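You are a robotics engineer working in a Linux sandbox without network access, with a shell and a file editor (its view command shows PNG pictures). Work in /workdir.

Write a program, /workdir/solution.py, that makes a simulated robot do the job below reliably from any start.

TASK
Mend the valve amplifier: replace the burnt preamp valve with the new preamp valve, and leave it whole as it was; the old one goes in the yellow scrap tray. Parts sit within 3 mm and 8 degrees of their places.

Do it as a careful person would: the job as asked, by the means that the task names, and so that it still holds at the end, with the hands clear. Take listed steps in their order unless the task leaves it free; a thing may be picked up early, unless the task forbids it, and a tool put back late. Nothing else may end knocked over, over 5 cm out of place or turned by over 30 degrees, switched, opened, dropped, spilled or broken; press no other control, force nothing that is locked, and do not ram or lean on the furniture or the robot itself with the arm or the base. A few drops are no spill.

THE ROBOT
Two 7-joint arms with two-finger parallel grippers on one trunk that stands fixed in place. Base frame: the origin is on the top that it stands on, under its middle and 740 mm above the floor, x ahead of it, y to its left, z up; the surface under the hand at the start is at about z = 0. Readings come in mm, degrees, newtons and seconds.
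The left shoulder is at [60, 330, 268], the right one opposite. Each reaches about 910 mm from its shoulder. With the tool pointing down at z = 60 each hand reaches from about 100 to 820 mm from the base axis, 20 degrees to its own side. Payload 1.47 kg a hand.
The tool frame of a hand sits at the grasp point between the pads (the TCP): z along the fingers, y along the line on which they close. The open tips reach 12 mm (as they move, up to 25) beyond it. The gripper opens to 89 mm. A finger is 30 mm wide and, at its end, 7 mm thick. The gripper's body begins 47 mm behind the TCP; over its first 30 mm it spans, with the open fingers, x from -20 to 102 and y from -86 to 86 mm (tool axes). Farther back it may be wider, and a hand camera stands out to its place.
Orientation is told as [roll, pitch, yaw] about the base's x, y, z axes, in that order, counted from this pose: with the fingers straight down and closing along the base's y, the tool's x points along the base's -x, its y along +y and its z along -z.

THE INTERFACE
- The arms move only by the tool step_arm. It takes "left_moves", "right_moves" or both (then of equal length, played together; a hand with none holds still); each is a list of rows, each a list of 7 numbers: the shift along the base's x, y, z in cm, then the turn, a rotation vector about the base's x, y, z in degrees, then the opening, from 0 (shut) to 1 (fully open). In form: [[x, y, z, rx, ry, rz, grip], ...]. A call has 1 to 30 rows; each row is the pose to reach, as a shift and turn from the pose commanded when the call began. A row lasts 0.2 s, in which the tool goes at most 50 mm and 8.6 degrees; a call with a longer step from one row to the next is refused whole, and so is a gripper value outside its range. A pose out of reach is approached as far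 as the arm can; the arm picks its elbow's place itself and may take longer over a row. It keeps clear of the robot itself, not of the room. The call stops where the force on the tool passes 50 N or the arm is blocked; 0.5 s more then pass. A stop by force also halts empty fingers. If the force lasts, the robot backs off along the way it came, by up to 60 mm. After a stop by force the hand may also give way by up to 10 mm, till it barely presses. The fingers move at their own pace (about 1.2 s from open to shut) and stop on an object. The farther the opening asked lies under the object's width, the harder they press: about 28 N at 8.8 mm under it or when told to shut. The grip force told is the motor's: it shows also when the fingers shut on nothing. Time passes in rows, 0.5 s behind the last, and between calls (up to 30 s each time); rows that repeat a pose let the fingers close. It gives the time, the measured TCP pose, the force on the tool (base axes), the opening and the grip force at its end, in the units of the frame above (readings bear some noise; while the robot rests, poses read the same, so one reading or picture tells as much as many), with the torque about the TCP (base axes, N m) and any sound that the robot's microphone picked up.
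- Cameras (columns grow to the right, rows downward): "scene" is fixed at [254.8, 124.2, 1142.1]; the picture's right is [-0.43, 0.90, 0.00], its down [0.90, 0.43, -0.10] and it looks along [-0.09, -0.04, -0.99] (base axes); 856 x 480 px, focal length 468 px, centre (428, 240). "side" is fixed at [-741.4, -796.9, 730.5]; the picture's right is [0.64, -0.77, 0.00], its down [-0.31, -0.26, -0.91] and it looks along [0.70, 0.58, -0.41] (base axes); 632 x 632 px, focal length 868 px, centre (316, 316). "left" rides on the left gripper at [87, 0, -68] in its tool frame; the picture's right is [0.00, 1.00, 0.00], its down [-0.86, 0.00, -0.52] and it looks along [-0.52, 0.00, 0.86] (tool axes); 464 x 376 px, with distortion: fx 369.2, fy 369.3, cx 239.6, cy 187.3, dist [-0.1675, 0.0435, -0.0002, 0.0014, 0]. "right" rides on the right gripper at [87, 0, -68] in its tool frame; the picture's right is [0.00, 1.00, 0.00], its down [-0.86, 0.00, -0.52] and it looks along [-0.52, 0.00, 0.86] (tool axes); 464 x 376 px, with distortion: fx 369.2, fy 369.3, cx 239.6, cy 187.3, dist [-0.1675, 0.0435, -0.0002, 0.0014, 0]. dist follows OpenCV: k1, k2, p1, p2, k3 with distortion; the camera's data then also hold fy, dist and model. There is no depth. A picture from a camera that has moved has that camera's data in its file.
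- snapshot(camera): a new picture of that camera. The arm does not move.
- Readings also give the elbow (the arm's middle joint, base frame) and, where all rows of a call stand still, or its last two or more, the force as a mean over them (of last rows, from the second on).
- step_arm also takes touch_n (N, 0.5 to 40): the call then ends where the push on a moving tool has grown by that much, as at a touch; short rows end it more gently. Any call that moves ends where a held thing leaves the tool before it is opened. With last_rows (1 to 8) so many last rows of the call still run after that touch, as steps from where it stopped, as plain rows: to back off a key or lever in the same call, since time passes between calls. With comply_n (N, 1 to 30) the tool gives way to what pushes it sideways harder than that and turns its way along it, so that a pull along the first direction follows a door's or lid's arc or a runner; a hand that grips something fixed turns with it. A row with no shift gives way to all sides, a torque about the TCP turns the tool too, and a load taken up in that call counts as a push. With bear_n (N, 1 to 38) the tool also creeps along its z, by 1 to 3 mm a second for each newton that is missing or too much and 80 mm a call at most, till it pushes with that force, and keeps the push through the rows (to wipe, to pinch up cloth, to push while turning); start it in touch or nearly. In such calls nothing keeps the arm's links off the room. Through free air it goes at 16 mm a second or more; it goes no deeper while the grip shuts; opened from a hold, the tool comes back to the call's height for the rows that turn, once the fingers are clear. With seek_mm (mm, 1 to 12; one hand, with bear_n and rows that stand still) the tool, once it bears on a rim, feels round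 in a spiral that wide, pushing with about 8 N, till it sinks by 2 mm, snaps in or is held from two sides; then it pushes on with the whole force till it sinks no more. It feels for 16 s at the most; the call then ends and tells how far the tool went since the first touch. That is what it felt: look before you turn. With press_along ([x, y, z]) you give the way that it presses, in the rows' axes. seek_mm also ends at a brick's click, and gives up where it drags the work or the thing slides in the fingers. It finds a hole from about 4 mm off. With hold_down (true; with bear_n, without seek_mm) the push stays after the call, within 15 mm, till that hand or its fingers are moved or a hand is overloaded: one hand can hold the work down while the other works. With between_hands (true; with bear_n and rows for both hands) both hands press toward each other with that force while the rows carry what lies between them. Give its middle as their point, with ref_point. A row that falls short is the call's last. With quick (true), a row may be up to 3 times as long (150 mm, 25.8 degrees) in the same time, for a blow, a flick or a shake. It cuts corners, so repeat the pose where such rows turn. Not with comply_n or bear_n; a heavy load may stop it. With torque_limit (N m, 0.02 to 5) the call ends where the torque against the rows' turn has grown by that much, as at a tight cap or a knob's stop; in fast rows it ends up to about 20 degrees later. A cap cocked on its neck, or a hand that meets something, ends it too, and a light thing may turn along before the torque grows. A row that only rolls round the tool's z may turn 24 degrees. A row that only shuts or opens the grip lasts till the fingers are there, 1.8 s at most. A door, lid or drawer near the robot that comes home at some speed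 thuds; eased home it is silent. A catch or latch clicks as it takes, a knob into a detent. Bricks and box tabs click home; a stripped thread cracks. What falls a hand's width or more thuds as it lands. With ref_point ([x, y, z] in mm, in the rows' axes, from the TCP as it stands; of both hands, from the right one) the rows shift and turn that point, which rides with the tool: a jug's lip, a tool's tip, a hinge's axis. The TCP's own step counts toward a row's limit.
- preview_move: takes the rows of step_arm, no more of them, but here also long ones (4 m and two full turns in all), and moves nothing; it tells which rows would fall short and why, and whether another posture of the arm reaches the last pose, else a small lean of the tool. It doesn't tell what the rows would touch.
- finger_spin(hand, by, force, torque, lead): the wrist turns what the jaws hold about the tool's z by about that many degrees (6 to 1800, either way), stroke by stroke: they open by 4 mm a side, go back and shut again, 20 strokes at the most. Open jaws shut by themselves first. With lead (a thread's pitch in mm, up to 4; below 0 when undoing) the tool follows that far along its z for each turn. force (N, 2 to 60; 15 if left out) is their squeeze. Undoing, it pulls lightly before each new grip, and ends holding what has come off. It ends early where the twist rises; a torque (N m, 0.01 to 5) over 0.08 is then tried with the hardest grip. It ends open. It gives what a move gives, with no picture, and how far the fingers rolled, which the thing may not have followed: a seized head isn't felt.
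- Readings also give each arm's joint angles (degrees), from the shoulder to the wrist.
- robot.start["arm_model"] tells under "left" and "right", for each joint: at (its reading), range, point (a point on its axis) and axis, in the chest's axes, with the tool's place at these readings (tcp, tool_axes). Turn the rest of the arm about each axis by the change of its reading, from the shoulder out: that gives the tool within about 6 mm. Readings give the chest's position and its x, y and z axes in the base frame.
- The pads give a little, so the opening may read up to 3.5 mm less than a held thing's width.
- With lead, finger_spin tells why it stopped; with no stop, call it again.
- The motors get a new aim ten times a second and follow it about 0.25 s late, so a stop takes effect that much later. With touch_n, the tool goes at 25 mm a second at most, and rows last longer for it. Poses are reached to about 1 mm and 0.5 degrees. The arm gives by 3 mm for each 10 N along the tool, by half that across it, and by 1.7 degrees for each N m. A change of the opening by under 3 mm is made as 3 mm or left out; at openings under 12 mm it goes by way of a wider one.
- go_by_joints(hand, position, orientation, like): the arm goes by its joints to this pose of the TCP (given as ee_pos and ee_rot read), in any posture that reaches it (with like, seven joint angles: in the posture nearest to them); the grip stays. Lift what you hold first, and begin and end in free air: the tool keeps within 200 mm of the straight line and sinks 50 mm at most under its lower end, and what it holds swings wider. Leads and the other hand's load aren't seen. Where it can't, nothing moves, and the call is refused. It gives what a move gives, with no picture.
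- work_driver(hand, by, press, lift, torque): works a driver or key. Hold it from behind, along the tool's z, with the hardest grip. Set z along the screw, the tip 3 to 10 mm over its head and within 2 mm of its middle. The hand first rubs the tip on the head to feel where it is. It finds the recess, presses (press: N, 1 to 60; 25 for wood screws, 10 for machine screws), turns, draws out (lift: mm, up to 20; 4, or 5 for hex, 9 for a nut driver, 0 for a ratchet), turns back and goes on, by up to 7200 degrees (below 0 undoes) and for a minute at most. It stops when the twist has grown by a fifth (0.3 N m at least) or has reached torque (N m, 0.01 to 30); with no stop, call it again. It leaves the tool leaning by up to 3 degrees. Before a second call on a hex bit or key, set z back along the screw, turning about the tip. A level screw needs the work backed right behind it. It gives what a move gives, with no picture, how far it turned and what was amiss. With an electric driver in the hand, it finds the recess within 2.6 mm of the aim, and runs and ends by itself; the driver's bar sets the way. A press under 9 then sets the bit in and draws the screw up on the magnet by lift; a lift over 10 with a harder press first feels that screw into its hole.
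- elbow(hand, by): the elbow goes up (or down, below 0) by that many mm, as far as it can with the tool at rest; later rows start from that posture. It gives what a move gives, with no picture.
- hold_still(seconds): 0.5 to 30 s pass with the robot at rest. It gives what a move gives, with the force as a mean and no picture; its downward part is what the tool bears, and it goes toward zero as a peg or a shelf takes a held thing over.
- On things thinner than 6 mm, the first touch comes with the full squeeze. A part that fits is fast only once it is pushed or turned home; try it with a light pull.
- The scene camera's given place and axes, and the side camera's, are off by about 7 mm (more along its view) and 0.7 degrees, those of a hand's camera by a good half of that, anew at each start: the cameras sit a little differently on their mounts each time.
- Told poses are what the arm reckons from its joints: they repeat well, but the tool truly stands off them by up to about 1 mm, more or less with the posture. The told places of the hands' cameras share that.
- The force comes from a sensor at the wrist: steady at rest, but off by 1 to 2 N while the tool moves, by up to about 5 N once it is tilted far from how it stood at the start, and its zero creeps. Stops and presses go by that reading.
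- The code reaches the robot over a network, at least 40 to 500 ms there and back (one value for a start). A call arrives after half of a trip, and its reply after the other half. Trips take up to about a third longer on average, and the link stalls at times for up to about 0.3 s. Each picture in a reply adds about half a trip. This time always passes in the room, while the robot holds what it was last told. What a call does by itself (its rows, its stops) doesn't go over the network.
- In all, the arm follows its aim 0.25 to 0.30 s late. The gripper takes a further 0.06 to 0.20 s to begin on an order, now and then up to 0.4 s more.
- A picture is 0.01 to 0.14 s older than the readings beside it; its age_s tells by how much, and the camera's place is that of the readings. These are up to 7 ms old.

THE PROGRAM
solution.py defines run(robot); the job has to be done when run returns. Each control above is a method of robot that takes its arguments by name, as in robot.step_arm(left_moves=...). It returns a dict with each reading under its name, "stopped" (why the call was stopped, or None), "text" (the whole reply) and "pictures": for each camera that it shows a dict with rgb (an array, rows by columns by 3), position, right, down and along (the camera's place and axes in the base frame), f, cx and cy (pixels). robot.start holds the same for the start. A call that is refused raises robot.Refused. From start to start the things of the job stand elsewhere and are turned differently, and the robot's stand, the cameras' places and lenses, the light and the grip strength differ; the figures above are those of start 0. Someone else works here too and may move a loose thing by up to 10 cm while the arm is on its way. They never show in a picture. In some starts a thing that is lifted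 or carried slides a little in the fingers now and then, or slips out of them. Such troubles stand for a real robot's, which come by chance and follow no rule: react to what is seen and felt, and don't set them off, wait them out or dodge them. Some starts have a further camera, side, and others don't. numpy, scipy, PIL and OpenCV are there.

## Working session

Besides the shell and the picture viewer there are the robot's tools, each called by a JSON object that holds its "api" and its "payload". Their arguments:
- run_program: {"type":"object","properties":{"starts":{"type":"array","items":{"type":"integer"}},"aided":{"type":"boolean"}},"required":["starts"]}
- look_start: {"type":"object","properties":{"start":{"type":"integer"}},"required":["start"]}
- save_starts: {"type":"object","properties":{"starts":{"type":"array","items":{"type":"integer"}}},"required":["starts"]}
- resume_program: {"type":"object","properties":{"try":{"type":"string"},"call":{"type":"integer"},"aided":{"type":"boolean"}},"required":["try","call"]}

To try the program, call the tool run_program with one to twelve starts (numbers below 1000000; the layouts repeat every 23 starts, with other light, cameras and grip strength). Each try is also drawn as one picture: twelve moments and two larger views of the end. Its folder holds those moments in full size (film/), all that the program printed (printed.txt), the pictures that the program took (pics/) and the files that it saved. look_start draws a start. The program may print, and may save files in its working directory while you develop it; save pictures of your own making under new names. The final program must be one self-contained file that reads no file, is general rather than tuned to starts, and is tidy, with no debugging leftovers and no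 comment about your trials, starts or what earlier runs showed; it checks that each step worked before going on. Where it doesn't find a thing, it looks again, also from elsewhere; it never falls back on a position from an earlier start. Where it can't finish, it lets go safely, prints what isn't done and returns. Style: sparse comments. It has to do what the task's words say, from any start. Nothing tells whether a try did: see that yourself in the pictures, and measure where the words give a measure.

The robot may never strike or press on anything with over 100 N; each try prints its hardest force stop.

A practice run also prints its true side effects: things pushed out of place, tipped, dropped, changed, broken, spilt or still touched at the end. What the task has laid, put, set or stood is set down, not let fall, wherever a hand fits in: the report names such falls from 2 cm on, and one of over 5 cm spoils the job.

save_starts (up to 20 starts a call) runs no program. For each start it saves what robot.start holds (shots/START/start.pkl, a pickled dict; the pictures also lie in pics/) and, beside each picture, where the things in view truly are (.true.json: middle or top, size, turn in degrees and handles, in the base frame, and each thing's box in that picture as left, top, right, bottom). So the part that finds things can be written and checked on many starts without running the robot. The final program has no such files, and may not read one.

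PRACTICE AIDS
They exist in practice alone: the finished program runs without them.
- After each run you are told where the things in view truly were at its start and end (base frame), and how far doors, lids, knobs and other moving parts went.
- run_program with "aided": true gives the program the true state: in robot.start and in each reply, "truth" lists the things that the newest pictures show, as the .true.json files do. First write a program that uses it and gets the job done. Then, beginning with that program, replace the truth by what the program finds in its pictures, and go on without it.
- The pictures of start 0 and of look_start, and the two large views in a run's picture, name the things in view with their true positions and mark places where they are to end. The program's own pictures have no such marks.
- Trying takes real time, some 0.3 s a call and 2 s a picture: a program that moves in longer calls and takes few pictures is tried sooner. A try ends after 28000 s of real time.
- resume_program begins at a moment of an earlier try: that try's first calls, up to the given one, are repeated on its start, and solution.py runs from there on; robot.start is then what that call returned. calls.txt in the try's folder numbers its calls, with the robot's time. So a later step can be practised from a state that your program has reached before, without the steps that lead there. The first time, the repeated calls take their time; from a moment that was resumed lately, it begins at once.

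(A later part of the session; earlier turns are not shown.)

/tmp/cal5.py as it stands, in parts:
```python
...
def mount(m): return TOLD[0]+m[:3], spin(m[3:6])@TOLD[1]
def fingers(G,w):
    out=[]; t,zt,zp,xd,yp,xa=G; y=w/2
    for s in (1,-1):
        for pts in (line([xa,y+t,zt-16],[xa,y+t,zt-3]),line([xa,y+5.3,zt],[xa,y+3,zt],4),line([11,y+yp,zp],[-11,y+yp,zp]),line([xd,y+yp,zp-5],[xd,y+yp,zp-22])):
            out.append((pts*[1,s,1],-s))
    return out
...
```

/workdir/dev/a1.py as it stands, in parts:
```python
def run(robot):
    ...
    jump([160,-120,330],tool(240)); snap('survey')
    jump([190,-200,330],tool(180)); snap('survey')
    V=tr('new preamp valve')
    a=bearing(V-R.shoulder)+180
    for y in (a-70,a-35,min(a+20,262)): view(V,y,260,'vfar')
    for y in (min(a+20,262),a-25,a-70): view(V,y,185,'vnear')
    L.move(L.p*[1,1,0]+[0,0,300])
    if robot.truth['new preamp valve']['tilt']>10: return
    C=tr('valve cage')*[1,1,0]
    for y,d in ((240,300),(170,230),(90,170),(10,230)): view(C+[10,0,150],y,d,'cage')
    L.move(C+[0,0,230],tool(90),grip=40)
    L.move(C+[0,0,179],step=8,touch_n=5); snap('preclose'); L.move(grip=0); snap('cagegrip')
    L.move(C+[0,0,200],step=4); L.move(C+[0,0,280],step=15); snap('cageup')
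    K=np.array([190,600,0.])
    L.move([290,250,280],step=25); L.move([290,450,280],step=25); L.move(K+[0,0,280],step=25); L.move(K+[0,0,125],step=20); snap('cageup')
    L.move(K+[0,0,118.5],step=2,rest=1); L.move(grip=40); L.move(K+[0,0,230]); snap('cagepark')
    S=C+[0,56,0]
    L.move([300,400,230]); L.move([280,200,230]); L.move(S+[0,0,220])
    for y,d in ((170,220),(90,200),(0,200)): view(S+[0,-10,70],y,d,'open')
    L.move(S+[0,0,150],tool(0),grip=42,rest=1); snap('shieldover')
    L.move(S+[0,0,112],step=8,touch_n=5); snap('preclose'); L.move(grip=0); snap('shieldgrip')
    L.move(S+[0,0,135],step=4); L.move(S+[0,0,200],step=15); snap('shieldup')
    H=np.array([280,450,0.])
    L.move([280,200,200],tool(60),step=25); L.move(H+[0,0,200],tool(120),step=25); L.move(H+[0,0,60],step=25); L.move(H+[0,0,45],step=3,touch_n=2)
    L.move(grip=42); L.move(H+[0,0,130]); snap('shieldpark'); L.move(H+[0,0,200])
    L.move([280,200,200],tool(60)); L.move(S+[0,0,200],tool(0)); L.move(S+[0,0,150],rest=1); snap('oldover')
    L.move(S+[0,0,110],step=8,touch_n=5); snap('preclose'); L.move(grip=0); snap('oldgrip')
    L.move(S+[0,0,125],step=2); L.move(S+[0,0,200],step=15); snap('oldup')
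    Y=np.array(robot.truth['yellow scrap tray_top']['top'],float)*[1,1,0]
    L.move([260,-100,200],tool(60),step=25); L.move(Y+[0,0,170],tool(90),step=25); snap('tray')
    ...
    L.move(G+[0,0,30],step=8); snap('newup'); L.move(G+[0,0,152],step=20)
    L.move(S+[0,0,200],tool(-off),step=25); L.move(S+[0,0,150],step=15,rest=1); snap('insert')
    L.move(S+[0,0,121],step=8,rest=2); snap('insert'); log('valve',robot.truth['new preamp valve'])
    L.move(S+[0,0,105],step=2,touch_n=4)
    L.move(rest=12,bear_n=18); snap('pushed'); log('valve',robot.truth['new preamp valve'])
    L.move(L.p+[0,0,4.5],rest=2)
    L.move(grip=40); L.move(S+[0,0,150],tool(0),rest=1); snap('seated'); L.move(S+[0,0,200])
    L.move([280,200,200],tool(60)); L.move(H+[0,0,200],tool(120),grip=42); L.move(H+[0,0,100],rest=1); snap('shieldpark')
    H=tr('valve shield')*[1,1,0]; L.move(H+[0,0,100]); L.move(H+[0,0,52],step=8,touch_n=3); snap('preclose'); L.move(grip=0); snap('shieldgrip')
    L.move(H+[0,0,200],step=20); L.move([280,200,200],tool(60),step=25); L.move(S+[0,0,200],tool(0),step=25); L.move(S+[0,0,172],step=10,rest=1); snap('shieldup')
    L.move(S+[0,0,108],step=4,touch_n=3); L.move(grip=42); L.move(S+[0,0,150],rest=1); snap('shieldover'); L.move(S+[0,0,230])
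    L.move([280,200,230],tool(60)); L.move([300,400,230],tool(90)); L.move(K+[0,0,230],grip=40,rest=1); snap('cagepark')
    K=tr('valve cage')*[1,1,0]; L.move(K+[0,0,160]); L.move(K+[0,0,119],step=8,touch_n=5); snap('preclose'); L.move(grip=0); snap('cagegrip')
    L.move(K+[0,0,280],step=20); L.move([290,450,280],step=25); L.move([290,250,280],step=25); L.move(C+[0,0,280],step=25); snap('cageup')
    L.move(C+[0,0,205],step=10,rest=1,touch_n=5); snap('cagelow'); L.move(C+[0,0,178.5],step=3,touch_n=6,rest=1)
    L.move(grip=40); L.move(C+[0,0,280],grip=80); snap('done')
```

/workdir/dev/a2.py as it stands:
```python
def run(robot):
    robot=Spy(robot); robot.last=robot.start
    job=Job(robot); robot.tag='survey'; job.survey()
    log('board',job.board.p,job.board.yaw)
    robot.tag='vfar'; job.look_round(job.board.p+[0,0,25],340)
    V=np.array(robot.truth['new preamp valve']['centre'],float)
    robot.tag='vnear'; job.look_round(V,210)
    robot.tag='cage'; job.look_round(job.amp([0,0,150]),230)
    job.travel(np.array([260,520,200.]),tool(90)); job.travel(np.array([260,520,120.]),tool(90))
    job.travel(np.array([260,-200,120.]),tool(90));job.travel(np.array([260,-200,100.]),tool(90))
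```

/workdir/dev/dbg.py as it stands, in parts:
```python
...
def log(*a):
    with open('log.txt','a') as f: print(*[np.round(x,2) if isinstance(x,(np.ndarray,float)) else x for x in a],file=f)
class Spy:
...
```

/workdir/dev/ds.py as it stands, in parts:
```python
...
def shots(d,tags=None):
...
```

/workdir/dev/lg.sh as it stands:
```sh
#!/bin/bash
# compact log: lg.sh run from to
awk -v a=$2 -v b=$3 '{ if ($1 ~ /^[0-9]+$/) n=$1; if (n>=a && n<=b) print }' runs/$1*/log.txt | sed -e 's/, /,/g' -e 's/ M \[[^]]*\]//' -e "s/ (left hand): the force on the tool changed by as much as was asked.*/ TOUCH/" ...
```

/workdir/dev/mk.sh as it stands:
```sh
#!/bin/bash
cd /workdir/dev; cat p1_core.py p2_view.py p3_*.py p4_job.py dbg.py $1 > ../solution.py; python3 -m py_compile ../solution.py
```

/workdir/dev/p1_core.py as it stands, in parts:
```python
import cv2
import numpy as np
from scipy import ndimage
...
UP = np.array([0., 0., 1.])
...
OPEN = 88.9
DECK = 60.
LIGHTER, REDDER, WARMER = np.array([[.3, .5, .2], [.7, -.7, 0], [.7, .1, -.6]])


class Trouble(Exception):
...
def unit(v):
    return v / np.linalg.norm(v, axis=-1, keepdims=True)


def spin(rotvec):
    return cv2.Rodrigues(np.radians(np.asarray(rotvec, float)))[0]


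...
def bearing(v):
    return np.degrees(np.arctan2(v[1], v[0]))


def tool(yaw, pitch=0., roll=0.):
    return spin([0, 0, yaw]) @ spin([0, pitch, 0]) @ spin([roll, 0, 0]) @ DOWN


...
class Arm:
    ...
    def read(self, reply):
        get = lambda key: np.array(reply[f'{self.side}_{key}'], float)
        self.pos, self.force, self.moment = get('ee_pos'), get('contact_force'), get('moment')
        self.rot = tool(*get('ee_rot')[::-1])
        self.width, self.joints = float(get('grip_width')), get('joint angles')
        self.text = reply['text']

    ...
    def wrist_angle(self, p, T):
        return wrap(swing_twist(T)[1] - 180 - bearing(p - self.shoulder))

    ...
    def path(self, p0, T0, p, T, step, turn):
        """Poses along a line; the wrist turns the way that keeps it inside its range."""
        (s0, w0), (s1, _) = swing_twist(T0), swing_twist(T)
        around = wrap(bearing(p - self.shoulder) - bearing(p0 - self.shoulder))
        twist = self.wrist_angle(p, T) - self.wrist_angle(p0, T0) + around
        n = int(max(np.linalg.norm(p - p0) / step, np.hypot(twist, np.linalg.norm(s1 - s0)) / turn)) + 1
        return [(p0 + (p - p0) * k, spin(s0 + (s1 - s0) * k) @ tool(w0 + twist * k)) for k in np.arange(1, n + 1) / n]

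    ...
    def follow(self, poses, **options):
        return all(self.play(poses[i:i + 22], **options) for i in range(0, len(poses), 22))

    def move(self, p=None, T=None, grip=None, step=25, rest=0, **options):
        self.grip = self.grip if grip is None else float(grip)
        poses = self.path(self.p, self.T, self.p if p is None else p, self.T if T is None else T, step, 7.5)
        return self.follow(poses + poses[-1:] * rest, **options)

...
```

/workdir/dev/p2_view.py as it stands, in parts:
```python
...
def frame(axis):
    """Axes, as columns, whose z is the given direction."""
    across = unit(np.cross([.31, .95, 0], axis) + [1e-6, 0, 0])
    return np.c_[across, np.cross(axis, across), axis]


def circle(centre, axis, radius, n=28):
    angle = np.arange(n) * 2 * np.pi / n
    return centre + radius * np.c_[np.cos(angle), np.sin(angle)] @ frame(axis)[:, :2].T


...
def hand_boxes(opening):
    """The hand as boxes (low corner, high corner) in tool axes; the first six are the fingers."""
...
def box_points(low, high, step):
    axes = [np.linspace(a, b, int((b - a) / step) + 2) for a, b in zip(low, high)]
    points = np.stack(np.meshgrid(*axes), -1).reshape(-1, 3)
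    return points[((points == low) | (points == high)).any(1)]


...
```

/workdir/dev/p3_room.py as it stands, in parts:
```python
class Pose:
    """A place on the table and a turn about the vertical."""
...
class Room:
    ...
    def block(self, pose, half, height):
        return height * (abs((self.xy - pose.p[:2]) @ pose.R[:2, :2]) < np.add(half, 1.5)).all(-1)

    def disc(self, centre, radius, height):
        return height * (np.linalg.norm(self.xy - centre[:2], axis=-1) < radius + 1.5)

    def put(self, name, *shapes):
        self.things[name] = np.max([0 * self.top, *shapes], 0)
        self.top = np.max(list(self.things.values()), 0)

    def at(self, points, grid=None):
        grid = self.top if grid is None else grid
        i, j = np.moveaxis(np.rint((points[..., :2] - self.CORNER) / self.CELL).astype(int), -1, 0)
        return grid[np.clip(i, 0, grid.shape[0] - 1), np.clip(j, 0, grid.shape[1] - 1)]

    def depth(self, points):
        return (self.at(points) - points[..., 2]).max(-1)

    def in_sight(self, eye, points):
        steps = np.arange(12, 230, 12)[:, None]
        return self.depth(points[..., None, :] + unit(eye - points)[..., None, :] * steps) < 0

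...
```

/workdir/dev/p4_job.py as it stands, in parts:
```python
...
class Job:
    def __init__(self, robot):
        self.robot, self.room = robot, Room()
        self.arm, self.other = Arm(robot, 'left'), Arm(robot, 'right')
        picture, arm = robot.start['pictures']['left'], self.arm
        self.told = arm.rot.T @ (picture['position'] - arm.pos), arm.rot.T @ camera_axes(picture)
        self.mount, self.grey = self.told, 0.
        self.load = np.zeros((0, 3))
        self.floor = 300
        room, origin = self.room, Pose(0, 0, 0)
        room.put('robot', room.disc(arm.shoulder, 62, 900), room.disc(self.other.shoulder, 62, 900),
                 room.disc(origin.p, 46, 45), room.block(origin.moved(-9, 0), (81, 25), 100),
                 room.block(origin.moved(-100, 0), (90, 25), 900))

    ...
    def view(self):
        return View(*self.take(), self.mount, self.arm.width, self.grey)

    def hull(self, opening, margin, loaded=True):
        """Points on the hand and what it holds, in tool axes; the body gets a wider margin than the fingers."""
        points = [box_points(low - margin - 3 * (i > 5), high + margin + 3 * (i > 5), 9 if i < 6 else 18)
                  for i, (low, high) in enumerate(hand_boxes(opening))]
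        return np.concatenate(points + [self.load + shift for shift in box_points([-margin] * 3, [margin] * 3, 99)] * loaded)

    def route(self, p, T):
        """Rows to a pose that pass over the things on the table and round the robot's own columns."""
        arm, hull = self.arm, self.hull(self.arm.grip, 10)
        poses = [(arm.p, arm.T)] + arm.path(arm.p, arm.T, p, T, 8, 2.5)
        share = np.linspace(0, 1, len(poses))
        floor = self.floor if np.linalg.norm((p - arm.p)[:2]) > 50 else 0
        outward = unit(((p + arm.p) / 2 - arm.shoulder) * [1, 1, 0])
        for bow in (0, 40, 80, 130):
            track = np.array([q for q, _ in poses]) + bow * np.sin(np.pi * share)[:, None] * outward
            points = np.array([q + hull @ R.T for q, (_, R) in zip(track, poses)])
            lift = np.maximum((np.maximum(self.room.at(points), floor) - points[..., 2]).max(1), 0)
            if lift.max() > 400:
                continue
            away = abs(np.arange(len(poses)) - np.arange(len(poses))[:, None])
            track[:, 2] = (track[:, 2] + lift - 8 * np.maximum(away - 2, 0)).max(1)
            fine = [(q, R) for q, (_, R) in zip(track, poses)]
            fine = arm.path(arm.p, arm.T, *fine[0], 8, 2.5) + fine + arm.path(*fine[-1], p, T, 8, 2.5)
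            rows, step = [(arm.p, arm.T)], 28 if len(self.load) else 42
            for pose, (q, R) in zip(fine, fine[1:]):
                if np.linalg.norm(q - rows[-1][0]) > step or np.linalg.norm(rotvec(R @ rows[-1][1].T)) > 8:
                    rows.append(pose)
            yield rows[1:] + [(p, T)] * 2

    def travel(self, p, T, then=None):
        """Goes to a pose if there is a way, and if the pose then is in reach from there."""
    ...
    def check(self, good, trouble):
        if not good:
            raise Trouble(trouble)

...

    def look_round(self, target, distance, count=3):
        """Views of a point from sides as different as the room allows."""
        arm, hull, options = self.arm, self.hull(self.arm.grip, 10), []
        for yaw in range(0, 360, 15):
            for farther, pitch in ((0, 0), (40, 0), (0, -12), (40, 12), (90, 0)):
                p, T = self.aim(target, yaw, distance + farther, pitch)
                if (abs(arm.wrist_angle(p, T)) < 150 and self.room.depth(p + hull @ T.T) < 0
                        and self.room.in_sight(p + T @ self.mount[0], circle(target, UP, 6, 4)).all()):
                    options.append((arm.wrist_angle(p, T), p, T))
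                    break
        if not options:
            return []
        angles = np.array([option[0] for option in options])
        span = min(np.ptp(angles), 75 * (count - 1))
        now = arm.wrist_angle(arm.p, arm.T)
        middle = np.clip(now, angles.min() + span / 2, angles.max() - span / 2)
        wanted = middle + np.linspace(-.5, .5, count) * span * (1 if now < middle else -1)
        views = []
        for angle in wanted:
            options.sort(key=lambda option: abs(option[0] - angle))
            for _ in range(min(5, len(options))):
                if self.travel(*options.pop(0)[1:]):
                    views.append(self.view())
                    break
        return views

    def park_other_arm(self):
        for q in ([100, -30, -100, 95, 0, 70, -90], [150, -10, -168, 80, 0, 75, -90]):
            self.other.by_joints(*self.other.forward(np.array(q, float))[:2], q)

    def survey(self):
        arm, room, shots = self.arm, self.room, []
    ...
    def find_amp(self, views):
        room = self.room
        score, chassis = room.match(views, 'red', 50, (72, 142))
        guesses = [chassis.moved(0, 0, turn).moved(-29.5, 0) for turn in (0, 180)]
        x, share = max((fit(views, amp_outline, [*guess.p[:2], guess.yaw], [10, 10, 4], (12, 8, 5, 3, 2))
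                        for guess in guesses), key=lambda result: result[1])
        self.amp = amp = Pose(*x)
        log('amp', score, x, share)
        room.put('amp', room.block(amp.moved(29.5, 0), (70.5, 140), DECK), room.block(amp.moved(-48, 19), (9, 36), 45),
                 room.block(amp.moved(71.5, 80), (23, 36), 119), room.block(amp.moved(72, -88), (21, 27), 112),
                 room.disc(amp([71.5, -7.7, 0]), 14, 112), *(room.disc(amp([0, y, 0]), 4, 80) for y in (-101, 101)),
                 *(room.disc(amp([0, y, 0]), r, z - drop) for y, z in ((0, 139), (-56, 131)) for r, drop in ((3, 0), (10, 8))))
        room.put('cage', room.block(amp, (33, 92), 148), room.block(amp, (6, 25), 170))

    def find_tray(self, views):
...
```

View /tmp/a.png

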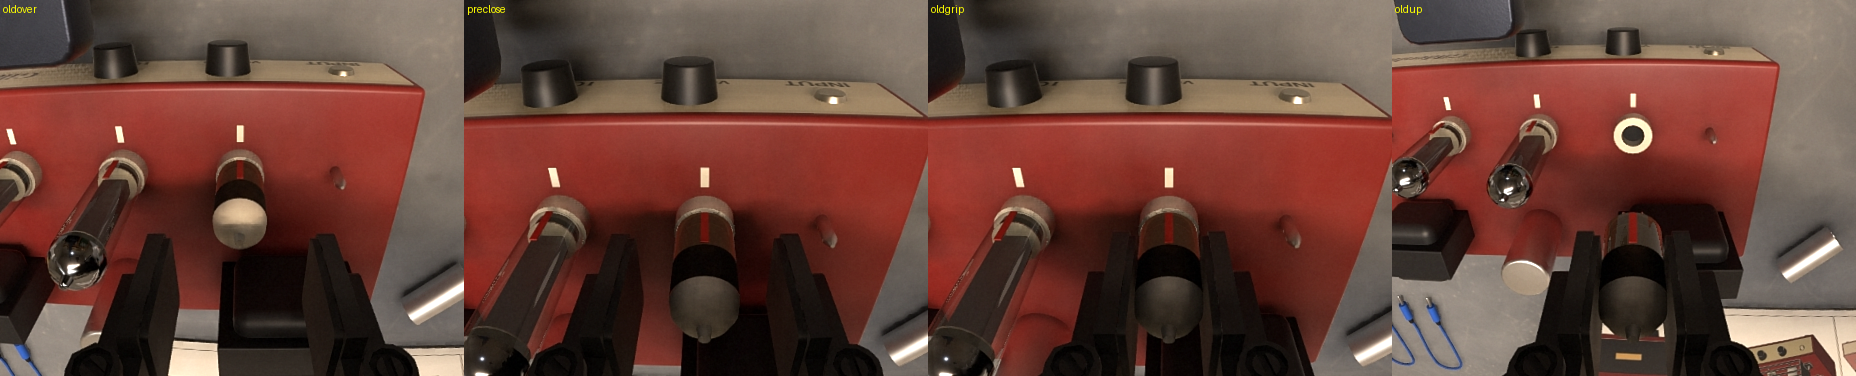

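```bash
cd /workdir/dev; python3 - <<'E'
s=open('p3_room.py').read()
s=s.replace('''    def at(self, points, grid=None):
        grid = self.top if grid is None else grid
        i, j = np.moveaxis(np.rint((points[..., :2] - self.CORNER) / self.CELL).astype(int), -1, 0)
        return grid[np.clip(i, 0, grid.shape[0] - 1), np.clip(j, 0, grid.shape[1] - 1)]
''','''    def cells(self, points):
        index = np.rint((points[..., :2] - self.CORNER) / self.CELL).astype(int)
        return tuple(np.moveaxis(np.clip(index, 0, np.subtract(self.top.shape, 1)), -1, 0))

    def stamp(self, part):
        points, heights = part.p + part.points(2) @ part.R.T, 0 * self.top
        np.maximum.at(heights, self.cells(points), points[:, 2])
        self.put(part.name, heights)

    def at(self, points):
        return self.top[self.cells(points)]

    def without(self, part):
        rest = copy.copy(self)
        rest.things = dict(self.things)
        rest.put(part.name)
        return rest
''')
open('p3_room.py','w').write(s)
s=open('p1_core.py').read()
s=s.replace("import cv2\n","import copy\n\nimport cv2\n",1)
open('p1_core.py','w').write(s)
s=open('p2_view.py').read()
s=s.replace('''    """Axes, as columns, whose z is the given direction."""
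    across = unit(np.cross([.31, .95, 0], axis) + [1e-6, 0, 0])
    return np.c_[across, np.cross(axis, across), axis]''','''    """Axes, as columns, whose z is the given direction and whose y is level."""
    level = unit(np.cross(UP, axis) + [1e-9, 2e-9, 0])
    return np.c_[np.cross(level, axis), level, axis]''')
open('p2_view.py','w').write(s)
E
cat > p3_sparts.py <<'E'


class Part:
    """A loose part: p is the middle of its foot, the columns of R are its own axes, z toward its head."""

    def __init__(self, name, width, boxes):
        self.name, self.width, self.boxes = name, width, np.array(boxes, float)
        self.length = self.boxes[..., 2].max()
        self.p, self.R = np.zeros(3), np.eye(3)

    def points(self, step, margin=0):
        return np.concatenate([box_points(low - margin, high + margin, step) for low, high in self.boxes])

    def middle(self):
        return self.p + self.R[:, 2] * self.length / 2

    def upright(self):
        return self.R[2, 2] > .985


class Cage(Part):
    ROOF = 87

    def __init__(self):
        super().__init__('cage', 12, [([-33, -92, 0], [33, 92, self.ROOF]), ([-14, -111, 0], [14, 111, 4]),
                                      ([-6, -25, self.ROOF], [6, 25, 110])])

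    def grasps(self):
        return [(0, self.p + self.R[:, 2] * 116, self.R @ tool(yaw)) for yaw in (90, 270)]


class Rod(Part):
    def __init__(self, name, width, length):
        super().__init__(name, width, [([-width / 2, -width / 2, 0], [width / 2, width / 2, length])])
        self.stripe = None

    def grasps(self):
        """Cost, place and axes of the tool; it is cheap to hold a rod so that it can be stood up."""
        options, axis = [], self.R[:, 2]
        shank = self.p + np.arange(10, self.length - 12)[:, None] * axis
        start = 0 if self.stripe is None else bearing(-self.stripe @ self.R)
        for lean in (0, -12, -24, -36, -46, 15, 30, 45, 58, 68, 90, -90, 135):
            for yaw in np.arange(0, 360, 15) + start * self.upright():
                T = self.R @ tool(yaw, lean)
                tilt = np.degrees(np.arccos(np.clip(-T[2, 2], -1, 1)))
                if tilt > 50 or abs(T[2, 1]) > .45:
                    continue
                cost = np.hypot(lean, tilt) + 40 * abs(T[2, 1]) + 100 * (not -47 < lean < 70)
                cost += 0 if self.stripe is None else 3 * (1 - T[:, 0] @ self.stripe)
                for along in (self.length - 20, self.length - 31):
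                    for back in range(14, 30, 3):
                        p = self.p + axis * along - T[:, 2] * back
                        x, _, z = ((shank - p) @ T).T
                        covered = ((abs(x) < 14) & (z < 23) & (z > -10)).sum()
                        if covered >= 12:
                            options.append((cost + (self.length - 20 - along) / 4 + back / 2 + max(18 - covered, 0), p, T))
        return options
E
python3 - <<'E'
s=open('/workdir/dev/p4_job.py').read()
a=s.index('    def hull(self'); b=s.index('    def route(self')
s=s[:a]+'''    def hull(self, opening, margin):
        """Points on the hand in tool axes; its body gets a wider margin than the fingers."""
        return np.concatenate([box_points(low - margin - 3 * (i > 5), high + margin + 3 * (i > 5), 9 if i < 6 else 18)
                               for i, (low, high) in enumerate(hand_boxes(opening))])

'''+s[b:]
s=s.replace('''        arm, hull = self.arm, self.hull(self.arm.grip, 10)
        poses =''','''        arm, held = self.arm, self.held
        hull = self.hull(held.width if held else arm.grip, 10)
        if held:
            hull = np.r_[hull, self.in_hand[0] + held.points(9, 10) @ self.in_hand[1].T]
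        poses =''')
s=s.replace("28 if len(self.load) else 42","28 if held else 42")
s=s.replace("        self.load = np.zeros((0, 3))\n","""        self.cage, self.shield = Cage(), Rod('shield', 26, 57)
        self.old, self.new = Rod('burnt valve', 21, 54), Rod('new valve', 21, 54)
        self.held = self.in_hand = None
""")
a=s.index('    def look_round(self'); b=s.index('    def park_other_arm')
s=s[:a]+'''    def look_round(self, target, distance, count=3):
        """Views of a point from sides as different as the room allows."""
        arm, room, hull, options = self.arm, self.room, self.hull(self.arm.grip, 10), []
        ring = circle(target, UP, 6, 4)
        ring[:, 2] = np.maximum(ring[:, 2], np.minimum(room.at(ring), target[2] + 35))
        for side in range(0, 360, 15):
            for farther, skew, slant in product((0, 45, 100), (0, 35, -35), (30, 21, 40)):
                eye, T = target + spin([0, 0, side]) @ spin([0, -slant, 0]) @ UP * (distance + farther), tool(side + skew)
                p = eye - T @ self.mount[0]
                if (abs(arm.wrist_angle(p, T)) < 150 and room.in_sight(eye, ring).all()
                        and room.depth(p + hull @ T.T) < 0):
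                    options.append((arm.wrist_angle(p, T) - skew, p, T))
                    break
        if not options:
            return []
        angles = np.array([option[0] for option in options])
        span = min(np.ptp(angles), 75 * (count - 1))
        now = arm.wrist_angle(arm.p, arm.T)
        middle = np.clip(now, angles.min() + span / 2, angles.max() - span / 2)
        views, used = [], []
        for wanted in middle + np.linspace(-.5, .5, count) * span * (1 if now < middle else -1):
            for _ in range(min(8, len(options))):
                options.sort(key=lambda option: abs(option[0] - wanted) + sum(abs(option[0] - a) < 35 for a in used) * 150)
                angle, p, T = options.pop(0)
                if self.travel(p, T):
                    views.append(self.view())
                    used.append(angle)
                    break
        return views

'''+s[b:]
s=s.replace("        room.put('cage', room.block(amp, (33, 92), 148), room.block(amp, (6, 25), 170))\n","""        self.cage.p, self.cage.R = amp([0, 0, DECK]), amp.R
        room.stamp(self.cage)
""")
s+='''
    def reach_for(self, part):
        """Brings the open hand over the best grip that the room allows, and returns its place."""
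        arm, room, hull = self.arm, self.room.without(part), self.hull(self.arm.grip, 1.5)
        tried = []
        effort = lambda p, T: abs(arm.wrist_angle(p, T) - arm.wrist_angle(arm.p, arm.T)) / 400
        for _, p, T in sorted(part.grasps(), key=lambda grasp: grasp[0] + effort(*grasp[1:])):
            if (abs(arm.wrist_angle(p, T)) < 165 and not any(np.allclose(T, other) for other in tried)
                    and room.depth(p + hull @ T.T) < 0):
                if self.travel(p + HOVER * UP, T, then=p):
                    return p
                tried.append(T)
                if len(tried) > 40:
                    break
        raise Trouble(f'the {part.name} is out of reach')

    def take_hold(self, part, p):
        arm = self.arm
        arm.move(p, step=5, rest=1, touch_n=4)
        self.check(np.linalg.norm(arm.pos - p) < 4, f'the fingers met something over the {part.name}')
        arm.move(grip=0)
        self.check(abs(arm.width - part.width) < 3, f'the fingers missed the {part.name}')
        self.held, self.in_hand = part, (arm.T.T @ (part.p - arm.p), arm.T.T @ part.R)
        self.room.put(part.name)

    def lift(self, height):
        arm = self.arm
        self.check(arm.follow([(arm.p + UP * z, arm.T) for z in np.r_[2:16:2, 20:height:8, height]]),
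                   f'the {self.held.name} did not come up')

    def pose_for(self, p, R):
        """The tool pose that brings the held part to a pose."""
        T = R @ self.in_hand[1].T
        return p - T @ self.in_hand[0], T

    def let_go(self):
        arm, part = self.arm, self.held
        part.p, part.R = arm.pos + arm.T @ self.in_hand[0], arm.T @ self.in_hand[1]
        arm.move(grip=part.width + 14)
        self.held = None
        self.room.stamp(part)
        arm.move(arm.p + UP * HOVER, step=12, rest=1)

    def lower(self, p, force, play=7):
        """Goes down until the held part touches; tells whether that was at the right height."""
        arm = self.arm
        arm.move(p - UP * play, step=3, touch_n=force)
        self.check(arm.width > self.held.width - 3, f'the {self.held.name} slipped out')
        return 'changed by as much' in arm.text and abs(arm.pos[2] - p[2]) < play

    def free_spots(self, half, near):
        """Places on the bare table for a rectangle in line with the amplifier, the handiest first."""
        room = self.room
        taken = ~room.bare | (room.top > 0)
        n = int(np.hypot(*half) / room.CELL) + 1
        offsets = room.CELL * np.moveaxis(np.mgrid[-n:n + 1, -n:n + 1], 0, -1)
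        inside = np.float32((abs(offsets @ self.amp.R[:2, :2]) <= half).all(-1))
        blocked = cv2.filter2D(np.float32(taken), -1, inside)
        elbow_room = ndimage.distance_transform_edt(room.top < 40) * room.CELL
        reach = np.linalg.norm(room.xy - self.arm.shoulder[:2], axis=-1)
        cost = np.linalg.norm(room.xy - near[:2], axis=-1) + 4 * np.maximum(95 - elbow_room, 0) + 5 * blocked
        cost += 1e3 * ((reach < 215) | (reach > 700) | (room.xy[..., 0] < 100))
        for _ in range(6):
            spot = room.xy.reshape(-1, 2)[cost.argmin()]
            yield np.r_[spot, 0]
            cost[np.linalg.norm(room.xy - spot, axis=-1) < 50] = 1e6

    def poses_down(self, spot):
        """Tool poses that stand the held part on a spot, or lay it there if it can't be stood from this grip."""
        arm, part = self.arm, self.held
        if part is self.cage:
            return [self.pose_for(spot, self.amp.R @ spin([0, 0, turn])) for turn in (0, 180)]
        x, _, z = self.in_hand[1][:, 2]
        lean = np.degrees(np.arctan2(x, -z))
        T = tool(0, lean if -50 < lean < 72 else lean - 90 * np.sign(lean))
        R = T @ self.in_hand[1]
        rise = 0 if R[2, 2] > .7 else part.width / 2
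        return [self.pose_for(spot + UP * rise - spin([0, 0, yaw]) @ R[:, 2] * [1, 1, 0] * part.length / 2, spin([0, 0, yaw]) @ R)
                for yaw in range(0, 360, 20)]

    def set_down(self, spots):
        arm, part = self.arm, self.held
        hull = self.hull(part.width + 14, 1)
        effort = lambda pose: abs(arm.wrist_angle(*pose) - arm.wrist_angle(arm.p, arm.T)) + abs(arm.wrist_angle(*pose)) / 2
        for spot in spots:
            poses = [(p, T) for p, T in self.poses_down(spot)
                     if abs(arm.wrist_angle(p, T)) < 160 and self.room.depth(p + UP * 3 + hull @ T.T) < 0]
            for p, T in sorted(poses, key=effort)[:6]:
                if self.travel(p + UP * 14, T, then=p):
                    if self.lower(p, 2):
                        return self.let_go()
                    arm.move(p + UP * HOVER)
                    break
        raise Trouble(f'there is no place for the {part.name}')
'''
open('/workdir/dev/p4_job.py','w').write(s)
s=open('/workdir/dev/p1_core.py').read()
s=s.replace("import copy\n","import copy\nfrom itertools import product\n",1).replace("DECK = 60.\n","DECK = 60.\nHOVER = 42.\n")
open('/workdir/dev/p1_core.py','w').write(s)
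E
cat > a3.py <<'E'

def run(robot):
    robot=Spy(robot); robot.last=robot.start
    rng=np.random.default_rng(int(robot.start['pictures']['left']['rgb'].sum()))
    job=Job(robot); arm=job.arm; robot.tag='survey'; job.survey()
    names={'cage':'valve cage','shield':'valve shield','burnt valve':'burnt preamp valve','new valve':'new preamp valve'}
    def true(part):
        t=robot.truth[names[part.name]]; return np.array(t['centre'],float),t
    def stand(part):
        c,t=true(part); part.p=c*[1,1,0]+UP*t['foot_top_z'][0]; part.R=np.eye(3); job.room.stamp(part)
    def looks(part,tag,guess):
        arm.move(grip=60); robot.tag=tag+'far'; job.look_round(guess,340)
        if names[part.name] not in robot.truth: return
        c,t=true(part); log('TRUE',t)
        job.room.put(part.name,job.room.disc(c,12 if t['tilt']<10 else 25,t['foot_top_z'][1]))
        arm.move(grip=part.width+18); robot.tag=tag+'near'; job.look_round(c,210)
    def drop(part,goal,yaw,tag):
        rows=next(job.route(goal,tool(yaw)))
        k=int(len(rows)*rng.uniform(.15,.8)); arm.follow(rows[:k]); at=arm.p*[1,1,0]
        arm.move(grip=part.width+8); job.held=None; arm.move(arm.p+UP*30,rest=5); log('DROP',at)
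        looks(part,tag,at+UP*(20+min(job.room.at(at),60)))
    looks(job.new,'v',job.board.p+UP*25)
    robot.tag='cage'; job.look_round(job.amp([0,0,150]),220); stand(job.cage)
    old=job.amp; job.amp=Pose(*job.cage.p[:2],0); job.room.things['amp']=np.roll(job.room.things['amp'],np.rint((job.amp.p-old.p)[:2]/3).astype(int),(0,1))
    arm.move(grip=32); p=job.reach_for(job.cage); robot.tag='cageover'; job.view(); job.take_hold(job.cage,p); robot.tag='cagegrip'; job.view()
    job.lift(100); robot.tag='cageup'; job.view()
    job.set_down(job.free_spots((45,123),job.amp([60,400,0]))); robot.tag='cagepark'; job.view(); job.look_round(job.cage.p+UP*90,220)
    S=job.amp([0,56,DECK]); job.shield.p=S; job.room.stamp(job.shield); arm.move(grip=42)
    robot.tag='open'; job.look_round(S+UP*40,190)
    job.travel(S+UP*(51+HOVER),tool(0)); robot.tag='shieldover'; job.view(); job.take_hold(job.shield,S+UP*51); robot.tag='shieldgrip'; job.view(); job.lift(70)
    job.old.p=S+UP*2; job.room.stamp(job.old); robot.tag='shieldup'; job.view()
    if rng.random()<.3:
        job.set_down(job.free_spots((30,30),job.amp([120,200,0]))); looks(job.shield,'s',job.shield.p+UP*25)
    else: drop(job.shield,np.array([270,270,100.]),60,'s')
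    arm.move(grip=36); job.travel(S+UP*(50+HOVER),tool(0)); robot.tag='oldover'; job.view(); job.take_hold(job.old,S+UP*50); job.lift(40)
    drop(job.old,job.tray.p+UP*100,90,'o')
    robot.tag='socket'; job.look_round(S+UP*8,170)
    c,t=true(job.new)
    if t['tilt']<10:
        stand(job.new); arm.move(grip=39); p=job.reach_for(job.new); robot.tag='newover'; job.view(); job.take_hold(job.new,p); job.lift(30); robot.tag='newup'; job.view()
        drop(job.new,S+UP*100,0,'d')
E
./mk.sh a3.py; cat /workdir/shots/0/pics/*.true.json | grep -o '"name": "[^"]*"' | sort | uniq; grep -h "burnt" /workdir/runs/009_start3/log.txt | head -2; python3 -c "
import sys; sys.path.insert(0,'/workdir/dev')
from ds import *
print({k for p in shots('009_start3') for k in p['t']})"
```

```text
"name": "amplifier leaflet"
"name": "blue harness lead"
"name": "blue mini plug"
"name": "new preamp valve"
"name": "power valve"
"name": "rectifier valve"
"name": "valve amplifier"
"name": "valve cage"
"name": "valve shield"
"name": "yellow scrap tray"
{'blue harness lead', 'amplifier leaflet', 'blue mini plug', 'yellow scrap tray_top', 'valve amplifier', 'spare valve board', 'red harness lead', 'new preamp valve', 'valve cage', 'power valve', 'valve shield', 'rectifier valve', 'red mini plug', 'yellow scrap tray', 'burnt preamp valve'}
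```

{"api": "run_program", "payload": {"starts": [0,4], "aided": true}}

```text
start 0: the program crashed; ended at 171 s after 157 calls; force stops 0; side effects: none; picture: runs/012_start0/film.png
truly, at the start (base frame, mm): new preamp valve middle [107.0, -235.0, 39.0], turned -140.0 degrees; power valve middle [135.0, 20.0, 100.0], turned -90.0 degrees; rectifier valve middle [135.0, -36.0, 96.0], turned -90.0 degrees; valve shield middle [135.0, 76.0, 89.0], turned -90.0 degrees; valve cage middle [135.0, 20.0, 115.0], turned -90.0 degrees; yellow scrap tray top [265.0, -332.0, 4.0], turned 90.0 degrees; amplifier leaflet middle [458.0, 176.0, 133.0], turned -109.0 degrees; valve amplifier middle [158.0, 20.0, 59.0], turned -90.0 degrees; blue mini plug middle [374.0, -152.0, 5.0], turned 90.0 degrees; blue harness lead middle [449.0, -170.0, 2.0]; blue mini plug middle [374.0, -188.0, 5.0], turned 90.0 degrees; blue mini plug middle [374.0, -222.0, 5.0], turned 90.0 degrees; blue harness lead middle [449.0, -240.0, 2.0]; blue mini plug middle [374.0, -258.0, 5.0], turned 90.0 degrees
truly, at the end (base frame, mm): new preamp valve middle [107.0, -235.0, 39.0], turned -140.0 degrees; power valve middle [135.0, 20.0, 100.0], turned -90.0 degrees; rectifier valve middle [135.0, -36.0, 96.0], turned -90.0 degrees; valve shield middle [185.0, 150.0, 89.0], turned -68.0 degrees; valve cage middle [237.0, 453.0, 55.0], turned 90.0 degrees; burnt preamp valve middle [185.0, -81.0, 127.0], turned -56.0 degrees; yellow scrap tray top [265.0, -332.0, 4.0], turned 90.0 degrees; valve amplifier middle [158.0, 20.0, 59.0], turned -90.0 degrees; spare valve board middle [111.0, -202.0, 11.0], turned -77.0 degrees; amplifier leaflet middle [458.0, 176.0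, 133.0], turned -109.0 degrees; blue mini plug middle [374.0, -152.0, 5.0], turned 90.0 degrees; blue mini plug middle [374.0, -188.0, 5.0], turned 90.0 degrees; blue mini plug middle [374.0, -222.0, 5.0], turned 90.0 degrees; blue harness lead middle [449.0, -170.0, 2.0]; blue mini plug middle [374.0, -258.0, 5.0], turned 90.0 degrees
Traceback (most recent call last):
  File "solution.py", line 772, in run
    stand(job.new); arm.move(grip=39); p=job.reach_for(job.new); robot.tag='newover'; job.view(); job.take_hold(job.new,p); job.lift(30); robot.tag='newup'; job.view()
                                         ~~~~~~~~~~~~~^^^^^^^^^
  File "solution.py", line 623, in reach_for
    raise Trouble(f'the {part.name} is out of reach')
<run_path>.Trouble: the new valve is out of reach

start 4: the program ran to its end; ended at 204 s after 162 calls; force stops 0; side effects: none; picture: runs/012_start4/film.png
truly, at the start (base frame, mm): new preamp valve middle [142.0, -214.0, 27.0], turned 44.0 degrees; valve cage middle [135.0, 70.0, 115.0], turned -90.0 degrees; yellow scrap tray top [265.0, -282.0, 4.0], turned 90.0 degrees; amplifier leaflet middle [453.0, 154.0, 133.0], turned -87.0 degrees; valve amplifier middle [158.0, 70.0, 59.0], turned -90.0 degrees; blue mini plug middle [374.0, -138.0, 5.0], turned 90.0 degrees; blue mini plug middle [374.0, -172.0, 5.0], turned 90.0 degrees; blue mini plug middle [374.0, -102.0, 5.0], turned 90.0 degrees
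truly, at the end (base frame, mm): new preamp valve middle [98.0, -85.0, 11.0], turned -108.0 degrees; power valve middle [135.0, 70.0, 100.0], turned -90.0 degrees; rectifier valve middle [135.0, 14.0, 96.0], turned -90.0 degrees; valve shield middle [249.0, 249.0, 29.0], turned -39.0 degrees; valve cage middle [210.0, 486.0, 55.0], turned 90.0 degrees; burnt preamp valve middle [160.0, 43.0, 87.0], turned -72.0 degrees; yellow scrap tray top [265.0, -282.0, 4.0], turned 90.0 degrees; valve amplifier middle [158.0, 70.0, 59.0], turned -90.0 degrees; spare valve board middle [90.0, -156.0, 11.0], turned -84.0 degrees; amplifier leaflet middle [453.0, 154.0, 133.0], turned -87.0 degrees; blue mini plug middle [374.0, -102.0, 5.0], turned 90.0 degrees
```

```bash
cd /workdir; dev/lg.sh 012_start0 9 200 150 | grep -v "every row is in reach" | sed -e 's/ J \[.*\]  *$//' | awk 'BEGIN{ORS=""} /snap/{print " <"$3">"; next} {print "\n"$0}' | cut -c1-200
```

```text
 <survey>
amp 0.4301526 [ 1.3753e+02  1.9180e+01 -5.0000e-02] 0.59
tray 0.90468633 [ 267. -333.    0.] -2
10 17.2 [259.3,-200.6,456.1] [-0.2,19.8,-179.9] F [0.2,-0.1,-0.3] w 60.1
12 20.1 [155.9,-133.9,252.6] [0.1,-0.1,-120.1] F [0.0,-0.2,-0.1] w 60.1 <vfar>
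15 22.6 [195.1,-205.2,252.1] [-0.2,-0.1,180.0] F [-0.1,-0.1,-0.2] w 60.1 <vfar>
17 preview left hand would fall short: row 5,6,7,8,9,10,11,12,13,14,15,16 (row 5: the arm would meet the other arm; short by 19.0 mm and 8.0 degrees; 
18 preview left hand would fall short: row 4,5,6,7,8,9,10,11,12,13,14,15,16 (row 4: the arm would meet the other arm; short by 27.0 mm and 8.0 degrees
19 preview left hand would fall short: row 3,4,5,6,7,8,9,10,11,12,13,14,15,16 (row 3: the arm would meet the other arm; short by 29.0 mm and 6.0 degre
21 26.4 [205.8,-263.0,252.3] [0.1,0.0,84.9] F [0.1,0.2,0.0] w 60.1 <vfar>
TRUE {'name': 'new preamp valve','centre': [107.0,-235.0,39.0],'size': [21.0,21.0,54.0],'yaw': -140.0,'tilt': 0,'foot_top_z': [12.0,66.0]}
23 27.8 [205.8,-262.9,252.5] [0.1,0.1,84.9] F [0.3,0.1,0.1] w 38.6
25 29.5 [159.9,-207.1,154.0] [0.1,-0.1,115.2] F [0.1,0.0,-0.1] w 38.6 <vnear>
28 33.2 [147.8,-213.0,132.9] [-0.1,0.0,-150.1] F [0.0,0.0,0.0] w 38.6 <vnear>
31 34.9 [75.0,-162.5,132.9] [0.1,-0.2,-140.1] F [0.0,-0.2,0.0] w 38.6 <vnear>
34 37.3 [87.1,56.3,273.4] [0.2,-0.2,-125.1] F [0.3,-0.2,0.0] w 38.6 <cage>
37 39.1 [156.4,28.6,273.8] [-0.1,0.0,-149.9] F [0.0,-0.2,0.1] w 38.6 <cage>
40 42.1 [152.0,2.8,273.7] [0.0,-0.2,135.1] F [0.1,-0.1,0.1] w 38.6 <cage>
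42 43.2 [151.9,2.9,273.6] [0.0,-0.2,135.1] F [0.0,-0.1,-0.1] w 32.0
44 45.4 [135.0,20.0,217.9] [-0.1,-0.1,90.0] F [0.1,-0.2,0.1] w 32.0 <cageover>
46 48.1 [135.2,20.1,176.3] [-0.1,-0.2,90.1] F [0.3,-0.2,0.3] w 32.0 J [118,-34,-39,149,-24,60,7] {'touch_n': 4} 
47 49.5 [135.1,20.1,176.3] [-0.1,-0.2,90.1] F [-0.3,-0.2,0.1] w 12.1 <cagegrip>
49 53.8 [134.8,19.7,276.4] [-0.1,-0.2,90.1] F [0.1,0.2,-3.1] w 12.1 J [119,-38,-33,136,-20,78,7]  ['heard: pop'] <cageup>
52 59.1 [236.1,391.1,190.9] [0.1,-0.1,-112.1] F [0.1,0.2,-2.9] w 12.1
53 60.8 [237.1,452.9,130.6] [0.1,0.1,-90.1] F [0.1,-0.2,-3.1] w 12.1
54 62.8 [237.0,453.1,116.3] [0.1,0.0,-90.2] F [0.1,-0.2,-2.6] w 12.1 J [16,-73,-55,169,-53,79,97] {'touch_n': 2} ["stopped in row 7 TOUCH
55 64.0 [237.0,453.1,116.3] [0.1,0.0,-90.2] F [0.2,-0.2,0.0] w 25.7
56 65.6 [236.9,452.7,158.9] [0.1,0.0,-90.2] F [0.1,-0.2,0.0] w 25.7 <cagepark>
58 elbo l t 67.2 [236.9,452.8,158.6] [-0.1,0.1,-90.2] F [0.0,-0.1,0.0] w 25.7 J [-21,-54,-13,168,-12,65,65] {'by': 120} 
60 70.2 [217.1,459.1,214.2] [0.3,0.0,-15.3] F [0.2,-0.1,0.0] w 25.7 <cagepark>
63 73.4 [238.3,474.3,214.7] [-0.1,-0.2,-89.9] F [0.1,-0.3,0.0] w 25.7 <cagepark>
66 76.5 [257.6,457.4,214.5] [0.2,0.0,-165.1] F [-0.1,0.0,0.2] w 25.7 <cagepark>
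68 77.8 [257.6,457.4,214.4] [0.2,0.0,-165.1] F [0.1,0.1,0.1] w 41.7
70 80.9 [140.5,73.3,198.1] [-0.1,0.0,165.1] F [0.2,-0.2,0.0] w 41.7 <open>
73 84.1 [133.8,69.9,198.0] [0.0,0.0,90.1] F [0.1,0.0,0.0] w 41.7 <open>
76 87.1 [129.2,75.2,198.0] [0.0,0.2,14.8] F [0.2,0.0,0.0] w 41.7 <open>
79 88.6 [134.7,75.9,153.7] [0.2,0.2,0.0] F [0.0,0.2,0.2] w 41.7 <shieldover>
81 91.3 [135.0,75.9,111.6] [0.1,0.2,0.0] F [-0.2,0.1,-0.1] w 41.7 J [73,-31,0,166,0,45,-106] {'touch_n': 4} 
82 93.2 [135.0,75.9,111.7] [0.2,0.2,0.0] F [-0.1,0.1,0.2] w 26.1 <shieldgrip>
84 96.9 [135.4,75.6,181.6] [0.1,0.2,0.0] F [0.1,-0.2,0.1] w 26.1 J [73,-39,0,158,0,61,-106]  ['heard: pop'] <shieldup>
86 98.5 [186.1,148.7,180.8] [0.0,0.2,22.6] F [0.0,-0.2,0.3] w 26.1
87 99.6 [185.6,148.7,180.1] [0.1,0.1,22.5] F [-0.1,-0.1,0.2] w 33.5
88 101.6 [185.7,148.6,210.3] [0.1,0.1,22.5] F [0.1,0.0,0.1] w 33.5
DROP [185.62 148.75   0.  ]
89 102.8 [185.7,148.6,210.2] [0.1,0.1,22.5] F [0.0,-0.1,0.1] w 59.7
91 105.3 [116.2,190.0,307.7] [0.0,-0.1,-30.0] F [0.2,0.0,0.3] w 59.7 <sfar>
94 108.5 [127.8,91.6,307.8] [0.0,-0.1,44.8] F [0.1,-0.1,0.2] w 59.7 <sfar>
97 112.5 [213.9,131.7,330.8] [0.2,0.0,149.9] F [-0.2,-0.2,0.1] w 59.7 <sfar>
TRUE {'name': 'valve shield','centre': [185.0,150.0,89.0],'size': [26.0,26.0,57.0],'yaw': -68.0,'tilt': 0,'foot_top_z': [60.0,117.0]}
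99 113.8 [213.8,131.7,330.8] [0.2,0.0,149.9] F [0.0,-0.1,0.0] w 43.7
101 116.9 [197.6,160.5,204.3] [-0.3,-0.1,-135.2] F [-0.1,-0.3,0.3] w 43.7 <snear>
103 elbo l t 118.9 [197.5,160.4,204.6] [-0.2,0.0,-135.2] F [0.1,-0.2,0.2] w 43.7 J [3,-68,36,159,33,85,60] {'by': 120} ['left hand out of reach,approa
105 122.0 [199.1,140.8,204.0] [-0.1,0.0,149.9] F [0.0,0.1,0.0] w 43.7 <snear>
108 125.1 [180.3,134.0,204.5] [0.1,-0.1,74.9] F [-0.1,0.0,0.1] w 43.7 <snear>
110 126.2 [180.2,134.3,204.7] [0.1,-0.1,75.0] F [-0.1,-0.2,0.0] w 35.5
112 129.3 [135.1,75.8,152.3] [0.2,0.0,0.0] F [-0.2,0.0,-0.1] w 35.5 <oldover>
114 132.0 [135.6,75.6,110.8] [0.2,0.0,0.1] F [0.0,0.1,0.1] w 35.5 J [66,-31,7,166,5,45,-110] {'touch_n': 4} 
115 133.4 [135.6,75.7,110.8] [0.2,0.0,0.1] F [0.1,0.3,0.3] w 21.1
116 136.2 [135.2,76.1,150.4] [0.1,0.0,0.1] F [-0.3,-0.2,-0.1] w 21.1 J [66,-37,6,162,5,54,-110]  ['heard: pop']
117 138.6 [186.0,-80.2,170.2] [-0.1,0.1,34.3] F [0.2,-0.1,0.3] w 21.1
118 139.7 [185.8,-80.3,170.1] [-0.1,0.1,34.3] F [0.2,-0.1,0.1] w 28.9
119 141.7 [185.6,-80.5,200.1] [-0.1,0.1,34.3] F [-0.1,0.0,0.1] w 28.9
DROP [185.4  -80.16   0.  ]
120 143.1 [185.6,-80.5,200.0] [-0.1,0.1,34.3] F [-0.1,-0.1,0.1] w 59.7
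122 145.6 [184.5,-161.7,308.2] [-0.1,0.2,89.9] F [-0.1,-0.1,0.1] w 60.1 <ofar>
125 148.4 [114.8,-119.8,307.9] [0.3,0.1,30.0] F [0.1,-0.1,0.2] w 59.7 <ofar>
128 151.6 [128.9,-21.7,307.8] [-0.2,-0.1,-45.0] F [-0.3,0.0,-0.6] w 60.1 <ofar>
TRUE {'name': 'burnt preamp valve','centre': [185.0,-81.0,127.0],'size': [21.0,21.0,54.0],'yaw': -56.0,'tilt': 0,'foot_top_z': [100.0,154.0]}
130 152.9 [129.3,-21.6,307.7] [-0.2,-0.1,-45.0] F [-0.2,-0.1,0.1] w 38.6
132 154.4 [213.7,-26.6,241.8] [0.1,0.0,-25.0] F [-0.5,-0.4,0.0] w 38.6 <onear>
135 156.2 [168.6,-80.0,242.1] [0.2,0.1,-0.2] F [-0.1,-0.2,0.2] w 38.6 <onear>
138 159.7 [184.3,-97.6,242.4] [0.2,0.0,90.0] F [0.0,-0.2,0.2] w 38.6 <onear>
141 162.9 [108.3,82.2,160.6] [-0.2,0.2,165.0] F [-0.1,-0.1,0.1] w 38.6 <socket>
144 166.1 [134.2,79.8,148.4] [0.0,-0.2,90.1] F [0.0,-0.2,0.1] w 38.6 <socket>
147 169.2 [138.5,78.2,148.8] [-0.1,-0.1,15.2] F [-0.2,-0.1,0.2] w 38.6 <socket>
149 170.1 [138.5,78.2,148.8] [-0.1,-0.1,15.3] F [-0.1,-0.1,0.2] w 38.6
150 preview left hand would fall short: row 13 (row 13: the arm would meet the other arm; short by 15.0 mm and 240.0 degrees; another posture of the a
151 preview left hand would fall short: row 13 (row 13: the arm would meet the other arm; short by 10.0 mm and 247.0 degrees; another posture of the a
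152 preview left hand would fall short: row 13,14,15,16 (row 13: joint 7 at its end (1 is at the shoulder); short by 2.0 mm and 32.0 degrees; another 
153 preview left hand would fall short: row 13 (row 13: the arm would meet the other arm; short by 10.0 mm and 238.0 degrees; another posture of the a
154 preview left hand would fall short: row 13 (row 13: the arm would meet the other arm; short by 6.0 mm and 247.0 degrees; another posture of the ar
155 preview left hand would fall short: row 13,14,15 (row 13: joint 7 at its end (1 is at the shoulder); short by 2.0 mm and 30.0 degrees; another pos
156 preview left hand would fall short: row 13,14,15 (row 13: the arm would meet the other arm; short by 9.0 mm and 216.0 degrees; another posture of 
157 preview left hand would fall short: row 13 (row 13: the arm would meet the other arm; short by 7.0 mm and 244.0 degrees; another posture of the ar
```

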